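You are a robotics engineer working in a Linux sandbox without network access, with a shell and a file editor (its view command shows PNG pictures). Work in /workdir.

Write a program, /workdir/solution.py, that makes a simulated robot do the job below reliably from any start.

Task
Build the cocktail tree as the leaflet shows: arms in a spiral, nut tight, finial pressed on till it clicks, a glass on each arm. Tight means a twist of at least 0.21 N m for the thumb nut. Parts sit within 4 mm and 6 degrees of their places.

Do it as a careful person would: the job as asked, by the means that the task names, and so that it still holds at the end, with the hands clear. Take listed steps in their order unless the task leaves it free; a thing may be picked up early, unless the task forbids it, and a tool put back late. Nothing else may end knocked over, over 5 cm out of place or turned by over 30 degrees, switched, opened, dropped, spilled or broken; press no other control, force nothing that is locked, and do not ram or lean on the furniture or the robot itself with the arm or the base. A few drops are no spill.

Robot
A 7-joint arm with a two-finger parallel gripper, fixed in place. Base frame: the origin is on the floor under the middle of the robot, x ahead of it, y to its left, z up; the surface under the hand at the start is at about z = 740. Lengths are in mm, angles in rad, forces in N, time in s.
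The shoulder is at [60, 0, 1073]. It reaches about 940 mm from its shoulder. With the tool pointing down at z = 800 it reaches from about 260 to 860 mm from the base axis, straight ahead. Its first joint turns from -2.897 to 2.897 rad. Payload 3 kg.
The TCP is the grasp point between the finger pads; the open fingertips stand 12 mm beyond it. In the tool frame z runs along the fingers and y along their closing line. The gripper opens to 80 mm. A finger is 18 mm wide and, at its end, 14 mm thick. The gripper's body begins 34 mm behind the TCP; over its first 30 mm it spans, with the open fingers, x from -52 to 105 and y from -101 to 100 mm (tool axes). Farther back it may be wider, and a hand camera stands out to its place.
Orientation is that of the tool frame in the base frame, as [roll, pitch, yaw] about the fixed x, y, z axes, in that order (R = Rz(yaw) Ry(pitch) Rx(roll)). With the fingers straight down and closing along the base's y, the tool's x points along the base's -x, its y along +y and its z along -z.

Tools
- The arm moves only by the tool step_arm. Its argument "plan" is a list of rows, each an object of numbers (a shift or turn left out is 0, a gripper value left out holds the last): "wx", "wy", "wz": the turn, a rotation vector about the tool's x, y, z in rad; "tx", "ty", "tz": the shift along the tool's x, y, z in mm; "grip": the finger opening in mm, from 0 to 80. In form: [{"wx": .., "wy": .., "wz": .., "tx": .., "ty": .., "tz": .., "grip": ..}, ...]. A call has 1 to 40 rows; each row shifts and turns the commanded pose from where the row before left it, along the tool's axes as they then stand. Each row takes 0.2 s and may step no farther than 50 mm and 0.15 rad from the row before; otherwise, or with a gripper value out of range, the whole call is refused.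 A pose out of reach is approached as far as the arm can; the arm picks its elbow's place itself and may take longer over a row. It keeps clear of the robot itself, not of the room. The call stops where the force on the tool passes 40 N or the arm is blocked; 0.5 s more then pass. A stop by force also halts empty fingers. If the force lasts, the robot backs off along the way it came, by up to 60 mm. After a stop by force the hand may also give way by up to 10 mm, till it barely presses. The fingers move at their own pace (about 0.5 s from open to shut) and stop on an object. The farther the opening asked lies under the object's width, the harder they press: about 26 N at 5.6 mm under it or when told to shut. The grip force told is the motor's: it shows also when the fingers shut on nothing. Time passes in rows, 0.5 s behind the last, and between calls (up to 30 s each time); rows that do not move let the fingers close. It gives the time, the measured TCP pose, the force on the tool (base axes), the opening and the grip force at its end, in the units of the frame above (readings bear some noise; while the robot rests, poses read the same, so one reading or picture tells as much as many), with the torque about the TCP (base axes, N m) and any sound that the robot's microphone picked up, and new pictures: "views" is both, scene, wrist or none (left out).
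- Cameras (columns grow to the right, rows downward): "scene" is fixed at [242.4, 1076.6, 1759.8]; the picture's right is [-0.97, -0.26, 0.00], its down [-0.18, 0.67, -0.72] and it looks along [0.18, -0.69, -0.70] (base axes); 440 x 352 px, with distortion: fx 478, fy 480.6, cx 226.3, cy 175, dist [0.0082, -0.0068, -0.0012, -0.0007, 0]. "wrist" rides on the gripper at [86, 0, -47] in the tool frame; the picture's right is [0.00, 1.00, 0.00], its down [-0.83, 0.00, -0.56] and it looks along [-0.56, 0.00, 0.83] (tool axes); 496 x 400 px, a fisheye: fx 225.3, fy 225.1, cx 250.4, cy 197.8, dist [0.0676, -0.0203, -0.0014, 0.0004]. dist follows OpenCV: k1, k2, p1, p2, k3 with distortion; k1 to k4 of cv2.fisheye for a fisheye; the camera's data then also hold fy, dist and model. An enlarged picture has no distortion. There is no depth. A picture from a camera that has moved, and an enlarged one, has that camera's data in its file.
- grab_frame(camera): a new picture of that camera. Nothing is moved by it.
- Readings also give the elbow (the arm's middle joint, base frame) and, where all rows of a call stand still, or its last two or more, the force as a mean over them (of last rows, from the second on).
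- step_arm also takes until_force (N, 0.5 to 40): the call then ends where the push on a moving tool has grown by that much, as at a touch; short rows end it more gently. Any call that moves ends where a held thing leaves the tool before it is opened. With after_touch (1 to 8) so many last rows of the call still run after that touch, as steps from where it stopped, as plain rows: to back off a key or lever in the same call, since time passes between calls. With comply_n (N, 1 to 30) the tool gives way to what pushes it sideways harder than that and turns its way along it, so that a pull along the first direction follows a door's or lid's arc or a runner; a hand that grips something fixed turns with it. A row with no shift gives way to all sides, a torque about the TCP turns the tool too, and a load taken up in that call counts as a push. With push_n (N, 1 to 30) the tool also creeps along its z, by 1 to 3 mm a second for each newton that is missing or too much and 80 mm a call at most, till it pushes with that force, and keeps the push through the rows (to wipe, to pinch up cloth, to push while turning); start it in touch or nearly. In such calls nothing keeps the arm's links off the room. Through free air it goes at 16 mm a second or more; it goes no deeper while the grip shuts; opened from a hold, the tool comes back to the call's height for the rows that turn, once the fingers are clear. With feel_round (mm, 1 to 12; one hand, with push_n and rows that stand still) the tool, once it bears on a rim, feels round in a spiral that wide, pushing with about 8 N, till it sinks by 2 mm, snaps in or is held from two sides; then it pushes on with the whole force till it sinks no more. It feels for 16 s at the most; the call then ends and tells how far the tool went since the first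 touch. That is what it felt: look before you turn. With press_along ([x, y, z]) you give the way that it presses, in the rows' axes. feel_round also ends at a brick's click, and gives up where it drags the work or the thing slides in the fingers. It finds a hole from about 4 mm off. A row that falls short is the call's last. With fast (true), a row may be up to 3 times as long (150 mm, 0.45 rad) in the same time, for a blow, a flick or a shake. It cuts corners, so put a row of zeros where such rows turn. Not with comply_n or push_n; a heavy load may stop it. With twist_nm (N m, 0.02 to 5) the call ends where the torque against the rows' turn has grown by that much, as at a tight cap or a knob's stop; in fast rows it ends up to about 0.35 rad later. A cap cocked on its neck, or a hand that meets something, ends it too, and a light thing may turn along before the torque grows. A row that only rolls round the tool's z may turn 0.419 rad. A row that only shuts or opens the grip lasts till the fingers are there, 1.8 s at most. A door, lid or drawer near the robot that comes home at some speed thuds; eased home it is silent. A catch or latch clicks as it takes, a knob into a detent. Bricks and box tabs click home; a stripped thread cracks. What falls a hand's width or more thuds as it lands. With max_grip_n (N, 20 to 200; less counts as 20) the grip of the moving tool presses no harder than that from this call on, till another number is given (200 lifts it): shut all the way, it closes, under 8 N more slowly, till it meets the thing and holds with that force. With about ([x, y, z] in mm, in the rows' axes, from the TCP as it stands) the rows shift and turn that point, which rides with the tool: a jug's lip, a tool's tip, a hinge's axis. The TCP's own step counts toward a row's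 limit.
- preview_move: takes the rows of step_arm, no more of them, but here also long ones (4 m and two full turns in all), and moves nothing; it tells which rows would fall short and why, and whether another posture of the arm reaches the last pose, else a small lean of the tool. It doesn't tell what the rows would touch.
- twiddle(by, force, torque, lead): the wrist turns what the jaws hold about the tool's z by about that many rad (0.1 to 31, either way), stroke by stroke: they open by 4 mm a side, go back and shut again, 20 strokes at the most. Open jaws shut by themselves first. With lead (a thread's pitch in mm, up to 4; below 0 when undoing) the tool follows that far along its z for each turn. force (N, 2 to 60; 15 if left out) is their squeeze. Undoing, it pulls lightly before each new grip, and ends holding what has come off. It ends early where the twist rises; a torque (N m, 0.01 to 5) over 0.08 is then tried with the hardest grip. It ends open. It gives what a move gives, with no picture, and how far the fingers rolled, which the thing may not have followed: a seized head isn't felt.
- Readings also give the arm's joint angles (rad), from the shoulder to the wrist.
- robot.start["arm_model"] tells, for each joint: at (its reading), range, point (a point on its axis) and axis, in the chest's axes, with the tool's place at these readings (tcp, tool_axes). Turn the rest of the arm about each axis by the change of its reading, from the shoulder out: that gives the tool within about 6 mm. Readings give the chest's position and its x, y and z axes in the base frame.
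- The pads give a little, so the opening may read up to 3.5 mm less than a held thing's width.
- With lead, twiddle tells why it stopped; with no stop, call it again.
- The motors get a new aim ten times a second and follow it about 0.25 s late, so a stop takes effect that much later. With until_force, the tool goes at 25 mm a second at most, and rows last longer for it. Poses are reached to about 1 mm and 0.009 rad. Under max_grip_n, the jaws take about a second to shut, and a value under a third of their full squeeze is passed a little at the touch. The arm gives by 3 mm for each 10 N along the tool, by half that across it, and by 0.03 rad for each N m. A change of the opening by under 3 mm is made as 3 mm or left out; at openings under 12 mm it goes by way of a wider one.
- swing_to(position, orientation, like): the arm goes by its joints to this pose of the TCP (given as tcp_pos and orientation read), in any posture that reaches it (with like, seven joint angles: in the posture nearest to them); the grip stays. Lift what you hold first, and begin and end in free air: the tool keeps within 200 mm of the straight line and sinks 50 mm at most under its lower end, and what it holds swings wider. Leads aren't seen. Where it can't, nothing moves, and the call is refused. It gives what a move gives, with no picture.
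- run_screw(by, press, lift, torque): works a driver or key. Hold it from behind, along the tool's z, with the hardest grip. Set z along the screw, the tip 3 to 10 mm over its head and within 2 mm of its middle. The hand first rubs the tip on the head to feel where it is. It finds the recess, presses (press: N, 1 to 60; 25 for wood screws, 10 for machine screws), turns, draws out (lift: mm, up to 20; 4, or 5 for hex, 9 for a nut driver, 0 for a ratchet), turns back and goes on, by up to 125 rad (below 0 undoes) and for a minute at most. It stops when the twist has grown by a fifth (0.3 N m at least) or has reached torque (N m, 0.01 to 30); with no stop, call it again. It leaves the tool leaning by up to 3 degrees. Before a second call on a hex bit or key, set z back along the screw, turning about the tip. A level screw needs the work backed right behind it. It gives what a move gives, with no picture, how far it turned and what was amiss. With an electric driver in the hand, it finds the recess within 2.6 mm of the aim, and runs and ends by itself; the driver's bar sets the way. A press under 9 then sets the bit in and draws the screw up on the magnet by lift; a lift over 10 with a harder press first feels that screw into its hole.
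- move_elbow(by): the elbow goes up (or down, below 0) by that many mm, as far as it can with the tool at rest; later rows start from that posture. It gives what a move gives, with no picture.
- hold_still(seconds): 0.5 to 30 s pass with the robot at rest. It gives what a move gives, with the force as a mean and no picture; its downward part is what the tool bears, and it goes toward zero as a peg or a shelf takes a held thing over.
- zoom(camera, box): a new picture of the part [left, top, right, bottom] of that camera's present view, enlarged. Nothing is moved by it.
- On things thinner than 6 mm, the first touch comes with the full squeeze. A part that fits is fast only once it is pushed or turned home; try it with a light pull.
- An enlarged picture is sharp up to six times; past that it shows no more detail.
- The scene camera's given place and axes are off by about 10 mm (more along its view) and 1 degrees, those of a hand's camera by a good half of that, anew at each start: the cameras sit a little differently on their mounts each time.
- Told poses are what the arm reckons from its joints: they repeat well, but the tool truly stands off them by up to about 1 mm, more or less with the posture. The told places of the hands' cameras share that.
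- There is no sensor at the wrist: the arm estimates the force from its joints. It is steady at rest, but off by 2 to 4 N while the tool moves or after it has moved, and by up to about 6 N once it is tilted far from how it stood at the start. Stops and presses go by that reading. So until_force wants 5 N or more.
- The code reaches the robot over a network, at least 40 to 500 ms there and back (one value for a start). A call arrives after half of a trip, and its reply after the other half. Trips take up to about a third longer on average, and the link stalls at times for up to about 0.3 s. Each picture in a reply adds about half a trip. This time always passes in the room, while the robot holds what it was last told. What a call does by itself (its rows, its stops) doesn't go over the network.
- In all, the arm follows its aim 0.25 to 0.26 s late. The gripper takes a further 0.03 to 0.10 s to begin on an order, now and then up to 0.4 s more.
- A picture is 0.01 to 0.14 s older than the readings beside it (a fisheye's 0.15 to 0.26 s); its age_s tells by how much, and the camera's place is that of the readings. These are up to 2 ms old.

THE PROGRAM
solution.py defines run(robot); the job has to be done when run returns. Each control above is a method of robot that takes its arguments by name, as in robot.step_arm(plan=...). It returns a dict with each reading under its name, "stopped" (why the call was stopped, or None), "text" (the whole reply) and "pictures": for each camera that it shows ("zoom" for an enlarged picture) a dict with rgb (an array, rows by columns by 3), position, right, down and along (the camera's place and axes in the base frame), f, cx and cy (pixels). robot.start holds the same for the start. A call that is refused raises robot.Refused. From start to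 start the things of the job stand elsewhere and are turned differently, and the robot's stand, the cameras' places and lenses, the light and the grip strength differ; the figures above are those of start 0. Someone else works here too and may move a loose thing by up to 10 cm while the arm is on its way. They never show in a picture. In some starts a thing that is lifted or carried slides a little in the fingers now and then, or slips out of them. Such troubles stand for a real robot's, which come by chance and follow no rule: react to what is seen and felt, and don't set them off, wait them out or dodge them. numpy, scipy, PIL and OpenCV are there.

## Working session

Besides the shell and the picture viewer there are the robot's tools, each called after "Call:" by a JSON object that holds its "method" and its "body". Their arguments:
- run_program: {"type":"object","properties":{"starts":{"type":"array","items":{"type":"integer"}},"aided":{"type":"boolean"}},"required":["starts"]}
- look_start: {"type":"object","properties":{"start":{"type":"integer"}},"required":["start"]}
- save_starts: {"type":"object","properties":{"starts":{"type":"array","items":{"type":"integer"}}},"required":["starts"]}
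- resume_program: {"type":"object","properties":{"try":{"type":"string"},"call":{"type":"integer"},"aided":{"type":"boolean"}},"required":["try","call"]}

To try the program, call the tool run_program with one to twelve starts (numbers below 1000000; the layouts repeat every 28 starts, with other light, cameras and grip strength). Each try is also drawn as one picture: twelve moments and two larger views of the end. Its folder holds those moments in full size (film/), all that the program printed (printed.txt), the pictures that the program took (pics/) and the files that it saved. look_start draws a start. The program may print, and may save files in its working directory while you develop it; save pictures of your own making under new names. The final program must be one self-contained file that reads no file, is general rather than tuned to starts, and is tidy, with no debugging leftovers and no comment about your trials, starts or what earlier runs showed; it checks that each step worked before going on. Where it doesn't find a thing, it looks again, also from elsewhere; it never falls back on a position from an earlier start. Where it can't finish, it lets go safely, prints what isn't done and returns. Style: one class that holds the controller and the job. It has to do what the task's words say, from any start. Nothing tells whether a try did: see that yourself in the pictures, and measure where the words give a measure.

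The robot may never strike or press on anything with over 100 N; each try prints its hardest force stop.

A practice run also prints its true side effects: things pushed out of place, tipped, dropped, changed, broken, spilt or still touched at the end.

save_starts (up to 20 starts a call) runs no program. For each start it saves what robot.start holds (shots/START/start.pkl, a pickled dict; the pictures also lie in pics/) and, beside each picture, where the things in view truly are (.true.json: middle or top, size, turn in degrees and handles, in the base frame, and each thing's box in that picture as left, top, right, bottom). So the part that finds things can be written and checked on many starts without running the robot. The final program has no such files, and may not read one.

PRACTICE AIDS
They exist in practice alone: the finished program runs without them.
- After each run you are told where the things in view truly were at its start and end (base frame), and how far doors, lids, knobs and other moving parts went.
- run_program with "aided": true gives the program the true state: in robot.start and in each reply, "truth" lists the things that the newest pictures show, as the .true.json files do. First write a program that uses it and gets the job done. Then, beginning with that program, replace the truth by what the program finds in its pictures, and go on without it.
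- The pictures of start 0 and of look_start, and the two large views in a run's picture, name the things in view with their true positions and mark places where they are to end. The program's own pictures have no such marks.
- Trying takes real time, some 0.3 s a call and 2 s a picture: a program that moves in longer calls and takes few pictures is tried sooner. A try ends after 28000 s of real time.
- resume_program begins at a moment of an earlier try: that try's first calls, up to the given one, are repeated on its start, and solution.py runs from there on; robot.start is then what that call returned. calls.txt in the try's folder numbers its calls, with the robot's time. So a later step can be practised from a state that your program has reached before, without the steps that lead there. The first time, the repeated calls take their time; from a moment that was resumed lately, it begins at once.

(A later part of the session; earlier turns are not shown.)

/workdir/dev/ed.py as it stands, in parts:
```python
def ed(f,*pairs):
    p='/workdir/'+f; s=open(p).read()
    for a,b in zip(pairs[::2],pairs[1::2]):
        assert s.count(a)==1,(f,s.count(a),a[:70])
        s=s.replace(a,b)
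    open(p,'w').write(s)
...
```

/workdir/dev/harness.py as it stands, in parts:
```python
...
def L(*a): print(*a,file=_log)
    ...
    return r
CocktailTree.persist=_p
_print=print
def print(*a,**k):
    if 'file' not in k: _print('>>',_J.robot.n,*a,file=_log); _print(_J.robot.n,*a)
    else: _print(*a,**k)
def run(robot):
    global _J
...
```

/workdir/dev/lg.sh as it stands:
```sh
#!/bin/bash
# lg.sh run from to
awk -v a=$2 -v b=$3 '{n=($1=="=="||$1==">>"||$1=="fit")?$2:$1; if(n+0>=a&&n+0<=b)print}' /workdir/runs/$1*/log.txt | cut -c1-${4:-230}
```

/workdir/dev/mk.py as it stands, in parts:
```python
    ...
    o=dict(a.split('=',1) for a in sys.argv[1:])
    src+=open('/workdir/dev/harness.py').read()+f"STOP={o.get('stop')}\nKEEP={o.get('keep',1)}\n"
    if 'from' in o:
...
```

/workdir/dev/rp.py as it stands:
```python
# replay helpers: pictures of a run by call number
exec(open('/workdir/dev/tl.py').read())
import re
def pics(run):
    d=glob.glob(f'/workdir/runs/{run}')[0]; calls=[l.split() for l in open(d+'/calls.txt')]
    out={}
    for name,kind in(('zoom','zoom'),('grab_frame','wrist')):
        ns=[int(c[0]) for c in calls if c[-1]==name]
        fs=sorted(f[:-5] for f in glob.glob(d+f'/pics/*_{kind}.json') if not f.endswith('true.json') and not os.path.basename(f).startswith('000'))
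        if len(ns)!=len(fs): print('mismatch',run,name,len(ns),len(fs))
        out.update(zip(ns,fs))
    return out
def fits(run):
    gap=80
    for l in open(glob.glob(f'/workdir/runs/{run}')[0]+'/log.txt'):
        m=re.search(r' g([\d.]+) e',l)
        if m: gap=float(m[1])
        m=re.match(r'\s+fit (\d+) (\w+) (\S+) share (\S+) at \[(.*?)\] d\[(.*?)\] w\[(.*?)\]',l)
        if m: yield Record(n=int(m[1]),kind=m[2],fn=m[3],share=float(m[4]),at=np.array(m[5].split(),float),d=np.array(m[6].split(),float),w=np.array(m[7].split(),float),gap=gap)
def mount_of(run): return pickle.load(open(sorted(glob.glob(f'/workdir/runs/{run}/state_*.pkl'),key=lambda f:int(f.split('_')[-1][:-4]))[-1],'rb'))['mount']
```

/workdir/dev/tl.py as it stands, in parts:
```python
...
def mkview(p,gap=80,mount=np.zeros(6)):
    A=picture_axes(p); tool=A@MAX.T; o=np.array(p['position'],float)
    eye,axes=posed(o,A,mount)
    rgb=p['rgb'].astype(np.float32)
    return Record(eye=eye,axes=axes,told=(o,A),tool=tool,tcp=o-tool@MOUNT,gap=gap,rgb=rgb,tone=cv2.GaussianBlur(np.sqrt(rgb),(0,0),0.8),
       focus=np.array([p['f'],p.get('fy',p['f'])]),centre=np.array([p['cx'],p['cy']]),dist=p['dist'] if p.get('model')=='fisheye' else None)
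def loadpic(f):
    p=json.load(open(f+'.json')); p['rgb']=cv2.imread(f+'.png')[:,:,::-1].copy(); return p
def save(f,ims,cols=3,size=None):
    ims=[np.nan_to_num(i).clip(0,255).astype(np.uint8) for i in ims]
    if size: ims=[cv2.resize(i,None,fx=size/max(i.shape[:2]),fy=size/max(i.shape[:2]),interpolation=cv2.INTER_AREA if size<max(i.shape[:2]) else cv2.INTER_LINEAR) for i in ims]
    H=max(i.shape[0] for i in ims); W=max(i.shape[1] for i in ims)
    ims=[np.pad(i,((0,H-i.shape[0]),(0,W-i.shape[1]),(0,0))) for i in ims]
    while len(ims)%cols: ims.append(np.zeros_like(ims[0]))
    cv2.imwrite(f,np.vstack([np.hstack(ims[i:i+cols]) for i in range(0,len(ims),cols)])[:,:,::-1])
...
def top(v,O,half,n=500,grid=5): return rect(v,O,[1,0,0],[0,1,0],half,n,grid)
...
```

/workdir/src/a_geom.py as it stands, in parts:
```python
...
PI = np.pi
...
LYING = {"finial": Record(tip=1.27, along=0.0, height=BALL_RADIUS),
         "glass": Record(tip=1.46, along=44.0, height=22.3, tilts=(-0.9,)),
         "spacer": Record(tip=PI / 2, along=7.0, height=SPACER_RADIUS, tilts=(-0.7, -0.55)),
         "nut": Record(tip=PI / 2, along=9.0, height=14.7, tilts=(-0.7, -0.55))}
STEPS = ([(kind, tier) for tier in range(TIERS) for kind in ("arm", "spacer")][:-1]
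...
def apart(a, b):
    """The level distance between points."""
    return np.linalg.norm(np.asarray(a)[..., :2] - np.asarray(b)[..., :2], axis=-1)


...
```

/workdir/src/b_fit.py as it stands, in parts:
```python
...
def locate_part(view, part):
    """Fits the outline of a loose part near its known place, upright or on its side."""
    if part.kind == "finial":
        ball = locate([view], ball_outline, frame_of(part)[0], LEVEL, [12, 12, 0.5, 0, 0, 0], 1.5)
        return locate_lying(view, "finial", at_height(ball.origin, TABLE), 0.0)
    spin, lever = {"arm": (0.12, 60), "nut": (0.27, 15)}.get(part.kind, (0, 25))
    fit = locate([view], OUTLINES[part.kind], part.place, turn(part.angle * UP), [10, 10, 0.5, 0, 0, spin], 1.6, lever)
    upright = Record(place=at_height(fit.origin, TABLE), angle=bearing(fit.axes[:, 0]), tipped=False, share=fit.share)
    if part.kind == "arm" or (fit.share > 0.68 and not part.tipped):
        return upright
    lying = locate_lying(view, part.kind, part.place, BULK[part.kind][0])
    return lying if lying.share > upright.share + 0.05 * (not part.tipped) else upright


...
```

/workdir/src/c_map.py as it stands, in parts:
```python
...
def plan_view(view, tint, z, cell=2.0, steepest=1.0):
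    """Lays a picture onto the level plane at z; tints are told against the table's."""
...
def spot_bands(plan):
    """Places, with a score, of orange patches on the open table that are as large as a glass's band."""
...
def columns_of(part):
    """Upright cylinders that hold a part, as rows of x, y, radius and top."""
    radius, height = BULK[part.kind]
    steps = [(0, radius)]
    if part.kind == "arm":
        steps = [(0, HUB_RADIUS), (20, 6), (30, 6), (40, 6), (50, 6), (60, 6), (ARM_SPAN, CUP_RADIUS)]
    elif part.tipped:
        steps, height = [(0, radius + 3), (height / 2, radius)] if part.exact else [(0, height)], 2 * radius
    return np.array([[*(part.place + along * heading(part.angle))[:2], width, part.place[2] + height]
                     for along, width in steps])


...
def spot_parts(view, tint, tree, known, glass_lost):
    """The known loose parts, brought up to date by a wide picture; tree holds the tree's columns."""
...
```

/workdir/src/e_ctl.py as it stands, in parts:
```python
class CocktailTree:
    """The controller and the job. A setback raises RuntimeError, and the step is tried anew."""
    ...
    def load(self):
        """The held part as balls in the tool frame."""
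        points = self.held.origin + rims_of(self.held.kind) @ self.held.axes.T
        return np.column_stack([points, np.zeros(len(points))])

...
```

```bash
cd /workdir; dev/lg.sh 022_start8 28 76 170 | grep -v "descend\|^ *fit.*locate_lying"; dev/lg.sh 022_start3 125 175 170 | grep -v "descend\|rise"
```

```text
28 t63 travel<_build<_run_code p[643.7, 112.8, 821.5] F[0.1, -0.5, 3.3] Mz0.16 g45.6 e-39 q[-0.1  1.2  0.6]  
29 t66 lower_to<_build<_run_code p[643.4, 113.2, 776.3] F[-0.2, -0.5, 4.3] Mz0.23 g45.6 e-43 q[-0.1  1.2  0.6]  
30 t67 set_grip<release<_build p[643.4, 113.3, 776.5] F[0.0, -0.4, 4.9] Mz0.24 g76.4 e-43 q[-0.1  1.2  0.6]  
31 t68 rise<_build<_run_code p[643.3, 113.5, 876.7] F[1.2, -0.5, 4.2] Mz0.21 g76.4 e-38 q[-0.1  1.1  0.7]  
32 t73 travel<_build<_run_code p[643.3, 113.3, 940.4] F[-1.0, -1.1, -0.6] Mz-0.11 g80.0 e15 q[-0.2  0.1 -0. ]  
== 33 again () 24:45
34 t78 travel<look_out<search p[376.2, 433.5, 1048.9] F[0.4, -1.2, -0.5] Mz-0.07 g80.0 e3 q[ 0.3 -0.3 -0.9]  
36 t86 travel<look_out<search p[507.3, 208.5, 1050.3] F[-0.4, 0.3, 1.4] Mz-0.06 g80.0 e-5 q[-0.   0.3  1.2]  
38 t93 travel<look_out<search p[296.7, 636.7, 1048.8] F[-0.5, -1.6, 0.2] Mz-0.05 g80.0 e-21 q[ 0.4 -0.4 -0.7]  
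40 t101 travel<look_out<search p[729.5, 25.9, 1051.1] F[0.7, -0.2, 1.7] Mz0.08 g80.0 e1 q[-0.2  0.3  0.9]  
42 t107 travel<look_out<search p[411.4, 580.7, 1049.1] F[-0.1, -0.9, 0.5] Mz-0.15 g80.0 e-21 q[ 0.3 -0.2 -0. ]  
44 t113 travel<look_out<search p[726.5, 138.2, 1051.5] F[-0.5, 0.8, 1.1] Mz-0.07 g80.0 e-2 q[-0.1  0.1  0.2]  
46 t119 travel<look_out<search p[180.7, 551.1, 1048.3] F[0.4, -0.3, 0.9] Mz-0.2 g80.0 e-31 q[0.4 0.1 0.8]  
48 t125 travel<look_out<search p[512.2, -18.4, 1046.4] F[0.8, 1.0, 1.0] Mz-0.03 g80.0 e-2 q[-0.2 -0.2 -0.4]  
50 t130 travel<look_out<search p[363.8, 277.3, 1049.3] F[-0.1, -1.2, 0.2] Mz-0.11 g80.0 e10 q[0.2 0.1 0.1]  
52 t137 travel<look_out<search p[563.6, 392.3, 1049.0] F[-0.3, -0.9, -0.3] Mz0.15 g80.0 e-8 q[ 0.2 -0.2 -2.7]  
54 t143 travel<reach_for<take p[645.0, 112.4, 914.9] F[0.0, -1.1, 2.0] Mz0.14 g67.9 e-10 q[-0.   0.4 -2.2]  
>> 55 Setback: the glass is no longer there.
56 t144 rise<recover<_p p[645.2, 112.5, 919.9] F[-0.1, -0.2, 0.9] Mz-0.06 g67.9 e-9 q[-0.   0.3 -2.2]  
58 t148 travel<look_out<search p[375.9, 433.1, 1050.4] F[0.8, 0.1, -0.4] Mz-0.06 g80.0 e3 q[ 0.3 -0.3 -0.9]  
60 t156 travel<look_out<search p[507.2, 208.6, 1051.1] F[0.0, -0.4, 1.1] Mz-0.01 g80.0 e-6 q[-0.1  0.3  1.2]  
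62 t164 travel<look_out<search p[296.0, 636.0, 1051.1] F[0.3, 0.0, -0.1] Mz-0.1 g80.0 e-18 q[ 0.4 -0.4 -0.7]  
64 t171 travel<look_out<search p[727.4, 24.6, 1049.1] F[1.1, -0.5, 1.5] Mz0.15 g80.0 e4 q[-0.2  0.4  0.9]  
66 t178 travel<look_out<search p[412.4, 581.4, 1050.2] F[-1.1, -0.4, 2.0] Mz-0.08 g80.0 e-17 q[ 0.2 -0.2 -0. ]  
68 t183 travel<look_out<search p[725.6, 136.8, 1049.6] F[-1.6, -0.3, 0.4] Mz0.01 g80.0 e-1 q[-0.1  0.1  0.2]  
70 t190 travel<look_out<search p[181.3, 553.2, 1048.8] F[0.1, -0.6, 0.7] Mz0.0 g80.0 e-28 q[0.4 0.1 0.7]  
72 t196 travel<look_out<search p[510.2, -18.9, 1049.0] F[0.9, 0.3, 1.3] Mz0.02 g80.0 e-4 q[-0.2 -0.2 -0.4]  
74 t200 travel<reach_for<take p[640.9, 94.6, 915.1] F[0.4, 0.0, 1.3] Mz0.02 g67.9 e18 q[-0.2  0.1  0.1]  
>> 75 Setback: the glass is no longer there.
76 t202 rise<recover<_p p[640.8, 94.5, 919.4] F[0.3, -0.2, 0.6] Mz-0.13 g67.9 e18 q[-0.2  0.1  0.1]  
125 t242 travel<reach_for<take p[312.3, -410.5, 914.1] F[0.1, -0.8, 0.1] Mz-0.02 g68.2 e19 q[-0.5 -0.2  2.1]  
127 t244 travel<reach_for<take p[311.2, -407.8, 851.3] F[-0.1, 0.5, 1.7] Mz0.0 g68.2 e43 q[-0.5 -0.1  2. ]  
   fit 128 glass locate_part share 0.76 at [ 310.32 -409.13  740.55] d[-1.04 -0.74  0.55] w[ 0. -0. -0.]
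132 t250 set_grip<grab<take p[310.2, -408.6, 786.5] F[0.2, 1.3, 1.7] Mz0.11 g44.9 e97 q[-0.6  0.2  1.8]  
133 t258 travel<_build<_run_code p[160.1, -530.6, 819.7] F[3.1, 2.0, -1.2] Mz0.13 g44.9 e127 q[-0.6 -1.3 -0.6]  
134 t259 raise_elbow<travel<_build p[160.2, -530.2, 820.7] F[3.2, 2.5, -0.6] Mz0.02 g44.9 e97 q[-0.4 -1.4 -0.6]  ['out of reach, approached as far as the arm can: row 1']
135 t262 lower_to<_build<_run_code p[161.1, -530.5, 775.1] F[2.3, 2.3, 0.6] Mz0.09 g44.9 e113 q[-0.4 -1.4 -0.5]  
136 t263 set_grip<release<_build p[161.1, -530.5, 775.2] F[2.5, 2.1, 1.3] Mz0.06 g76.0 e113 q[-0.4 -1.4 -0.5]  
138 t269 travel<_build<_run_code p[161.6, -530.0, 939.8] F[0.3, 1.6, 1.6] Mz-0.04 g80.0 e22 q[-0.4  0.1 -0.1]  
== 139 again () 26:54
140 t274 travel<look_out<search p[637.2, -178.2, 1048.7] F[0.6, 1.8, 0.7] Mz-0.07 g80.0 e-0 q[ 0.2 -0.3 -0.7]  
142 t281 travel<look_out<search p[410.4, -307.5, 1050.6] F[-0.8, 1.0, 1.4] Mz-0.05 g80.0 e-14 q[-0.2  0.3  1.6]  
144 t285 travel<reach_for<take p[206.0, -498.8, 915.6] F[0.7, 1.0, 0.7] Mz0.07 g67.9 e24 q[-0.4 -0.4  1.7]  
146 t288 travel<reach_for<take p[173.1, -526.4, 831.1] F[-1.3, 1.7, 2.3] Mz-0.16 g67.9 e14 q[-0.1  0.1  0.7]  
   fit 147 glass locate_part share 0.21 at [ 182.85 -520.33  740.  ] d[9.41 5.04 0.  ] w[ 0.  0. -0.]
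   fit 147 glass locate_lying share 0.73 at [ 141.85 -547.2   757.7 ] d[0.16 4.35 0.9 ] w[5.  0.2 0. ]
148 t292 travel<reach_for<take p[178.7, -521.9, 831.2] F[-0.9, 1.8, 0.6] Mz0.04 g67.9 e72 q[-0.5 -0.2  1.5]  
   fit 149 glass locate_part share 0.17 at [ 166.34 -519.61  739.95] d[ 7.83 -8.53 -0.05] w[-0.  0.  0.]
   fit 149 glass locate_lying share 0.75 at [ 141.23 -546.96  757.52] d[ 0.11  3.31 -0.22] w[5.2 0.  0. ]
153 t300 set_grip<grab<shift p[177.3, -521.8, 765.8] F[-0.1, 2.4, 0.2] Mz0.05 g44.9 e84 q[-0.4 -0.2  1.5]  
154 t304 travel<put_down<shift p[271.7, -323.3, 810.5] F[-0.2, 2.6, 0.3] Mz0.12 g44.9 e33 q[-0.6 -0.9  2. ]  
155 t307 lower_to<put_down<shift p[271.4, -322.9, 765.8] F[0.5, 2.0, 2.2] Mz0.07 g44.9 e94 q[-0.7 -0.7  1.9] stopped in row 9: the force on the tool changed by as much as
156 t308 set_grip<release<put_down p[271.4, -322.9, 765.8] F[0.4, 1.7, 2.2] Mz0.07 g67.9 e94 q[-0.7 -0.7  1.9]  
158 t311 travel<unwind<reach_for p[288.4, -351.8, 1050.1] F[-0.5, 1.5, 2.8] Mz0.04 g67.9 e-187 q[-1.  -0.6  1.6]  
159 t313 raise_elbow<travel<unwind p[288.5, -351.7, 1049.8] F[-2.1, 1.3, 0.1] Mz0.02 g67.9 e-29 q[-0.2 -0.1  1.2]  ['out of reach, approached as far as the arm can: row 1
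160 t314 unwind<reach_for<take p[289.7, -351.3, 1050.2] F[-0.3, 0.9, 1.5] Mz-0.07 g67.9 e-2 q[-0.  -0.   1.1]  
161 t321 travel<reach_for<take p[274.4, -319.8, 915.2] F[0.9, 2.5, 1.6] Mz0.19 g67.9 e12 q[-0.1 -1.3 -0.6]  
163 t325 travel<reach_for<take p[238.3, -377.6, 850.3] F[-1.0, 0.6, 1.8] Mz0.09 g67.9 e37 q[-0.6  0.1 -3.3]  
   fit 164 glass locate_part share 0.87 at [ 235.75 -381.34  740.41] d[-3.25 -4.42  0.41] w[-0. -0. -0.]
168 t331 set_grip<grab<take p[236.0, -381.2, 785.7] F[-0.8, 0.7, 0.5] Mz-0.04 g44.5 e56 q[-0.4  0.2 -3.4]  
169 t333 travel<_build<_run_code p[235.9, -381.2, 845.6] F[-1.1, 0.0, 2.2] Mz0.13 g44.5 e34 q[-0.5  0.1 -3.3]  
   fit 170 glass look_in_hand share 0.90 at [ 235.99 -381.36  801.39] d[ 0.15 -0.13  1.49] w[0.1 0.  0. ]
171 t341 travel<put_down<_build p[308.6, -387.1, 826.9] F[-0.3, 2.4, -0.2] Mz0.12 g44.5 e200 q[-1.1  0.9  0.6]  
172 t343 raise_elbow<travel<put_down p[308.6, -387.8, 827.5] F[1.0, 0.8, -0.1] Mz0.04 g44.5 e75 q[-0.8 -0.3  1.4]  ['out of reach, approached as far as the arm can: row 1
173 t346 lower_to<put_down<_build p[309.2, -387.8, 785.5] F[-1.0, -0.5, 1.4] Mz0.08 g44.5 e92 q[-0.6 -0.2  1.4] stopped in row 9: the force on the tool changed by as much
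174 t347 set_grip<release<put_down p[309.1, -387.8, 785.5] F[-1.7, -0.7, 1.4] Mz0.09 g67.5 e92 q[-0.6 -0.2  1.4]  
>> 175 righted glass
== 175 take ('nut',) 27:50
```

```bash
cd /workdir; cat > /tmp/a.py <<'E'
exec(open('/workdir/dev/rp.py').read())
run='022_start8'; P=pics(run); mt=mount_of(run); st=pickle.load(open('/workdir/runs/022_start8/state_33.pkl','rb')); ims=[]
G=np.array([642,113,771.])
for n in (33,37,41,53,55,75):
    v=mkview(loadpic(P[n]),80,mt); pl=plan_view(v,st['tint'],771); im=top(v,G,90,200,90)
    cv2.putText(im,f'{n} '+' '.join(f'{s:.2f}' for p,s in spot_bands(pl) if apart(p,G)<80),(3,14),0,.45,(255,255,0),1); ims.append(im)
    print(n,[(p.kind,p.tipped,p.place[:2],round(p.score,2)) for p in spot_parts(v,st['tint'],np.array([[0,0,1,0.]]),[],True) if apart(p.place,G)<90])
for f in ('022_start0/fits/215_nut','022_start0/fits/217_nut','022_start0/fits/229_nut','022_start0/fits/295_nut','022_start8/fits/359_nut','022_start8/fits/379_nut','022_start0/fits/046_glass','022_start3/fits/147_glass','022_start7/fits/137_glass','022_start7/fits/053_glass','022_start0/fits/101_spacer','022_start7/fits/093_spacer'):
    ims.append(cv2.imread('/workdir/runs/'+f+'.jpg')[:,:,::-1])
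save('/workdir/v/a.png',ims,6,220)
E
python3 /tmp/a.py
```

```text
33 [('spacer', False, array([583.36,  99.58]), np.float64(1.0)), ('spacer', False, array([697.36,  75.58]), np.float64(0.91))]
37 [('spacer', False, array([582.84,  99.9 ]), np.float64(1.0)), ('spacer', False, array([696.84,  77.9 ]), np.float64(0.75))]
41 [('spacer', False, array([582.3 ,  98.68]), np.float64(1.0)), ('nut', False, array([694.3 ,  76.68]), np.float64(0.52))]
53 [('spacer', False, array([699.62,  77.04]), np.float64(0.95)), ('spacer', False, array([585.62,  99.04]), np.float64(0.92)), ('glass', False, array([644.14, 111.57]), np.float64(0.53))]
55 [('spacer', False, array([583.24,  98.12]), np.float64(1.0)), ('spacer', False, array([697.24,  74.12]), np.float64(0.66))]
75 [('spacer', False, array([582.71,  96.51]), np.float64(1.0)), ('spacer', False, array([698.71,  76.51]), np.float64(0.89)), ('glass', True, array([642.09,  89.98]), np.float64(0.48))]
```

View /workdir/v/a.png

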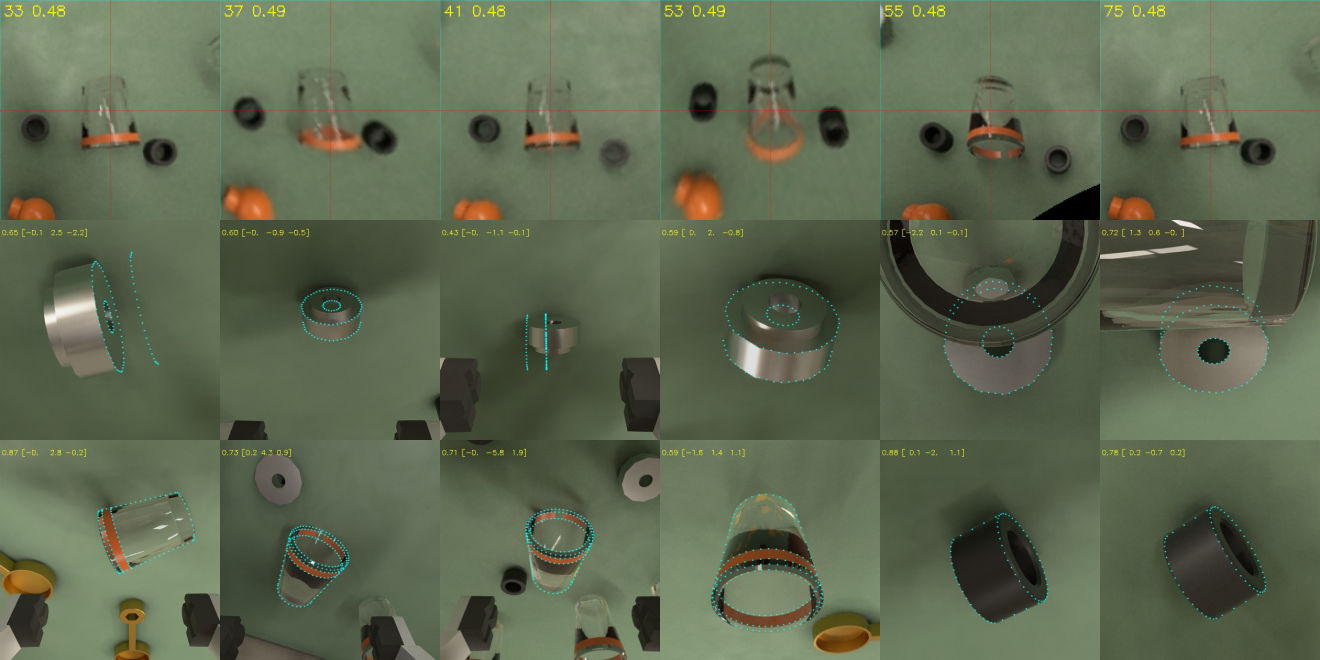

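```bash
cd /workdir; cat > /tmp/e.py <<'E'
exec(open('/workdir/dev/ed.py').read())
ed('src/c_map.py','[(0, radius + 3), (height / 2, radius)] if part.exact else [(0, height)], 2 * radius','[(0, radius + 3), (part.exact * height / 2, radius)], 2 * radius')
ed('src/a_geom.py',''', tilts=(-0.7, -0.55)),
         "nut": Record(tip=PI / 2, along=9.0, height=14.7, tilts=(-0.7, -0.55))}''',''', tilts=(-0.7, -0.55))}''')
ed('src/b_fit.py','if part.kind == "arm" or (fit.share','if part.kind not in LYING or (fit.share')
ed('dev/harness.py',"CocktailTree.persist=_p\n","""CocktailTree.persist=_p
_tw=CocktailTree.twist_stood
def _tw2(self):
    r=_tw(self); L('TWIST %.2f'%r); return r
CocktailTree.twist_stood=_tw2
""")
E
python3 /tmp/e.py; python3 dev/mk.py keep=0
```

```text
(no output)
```

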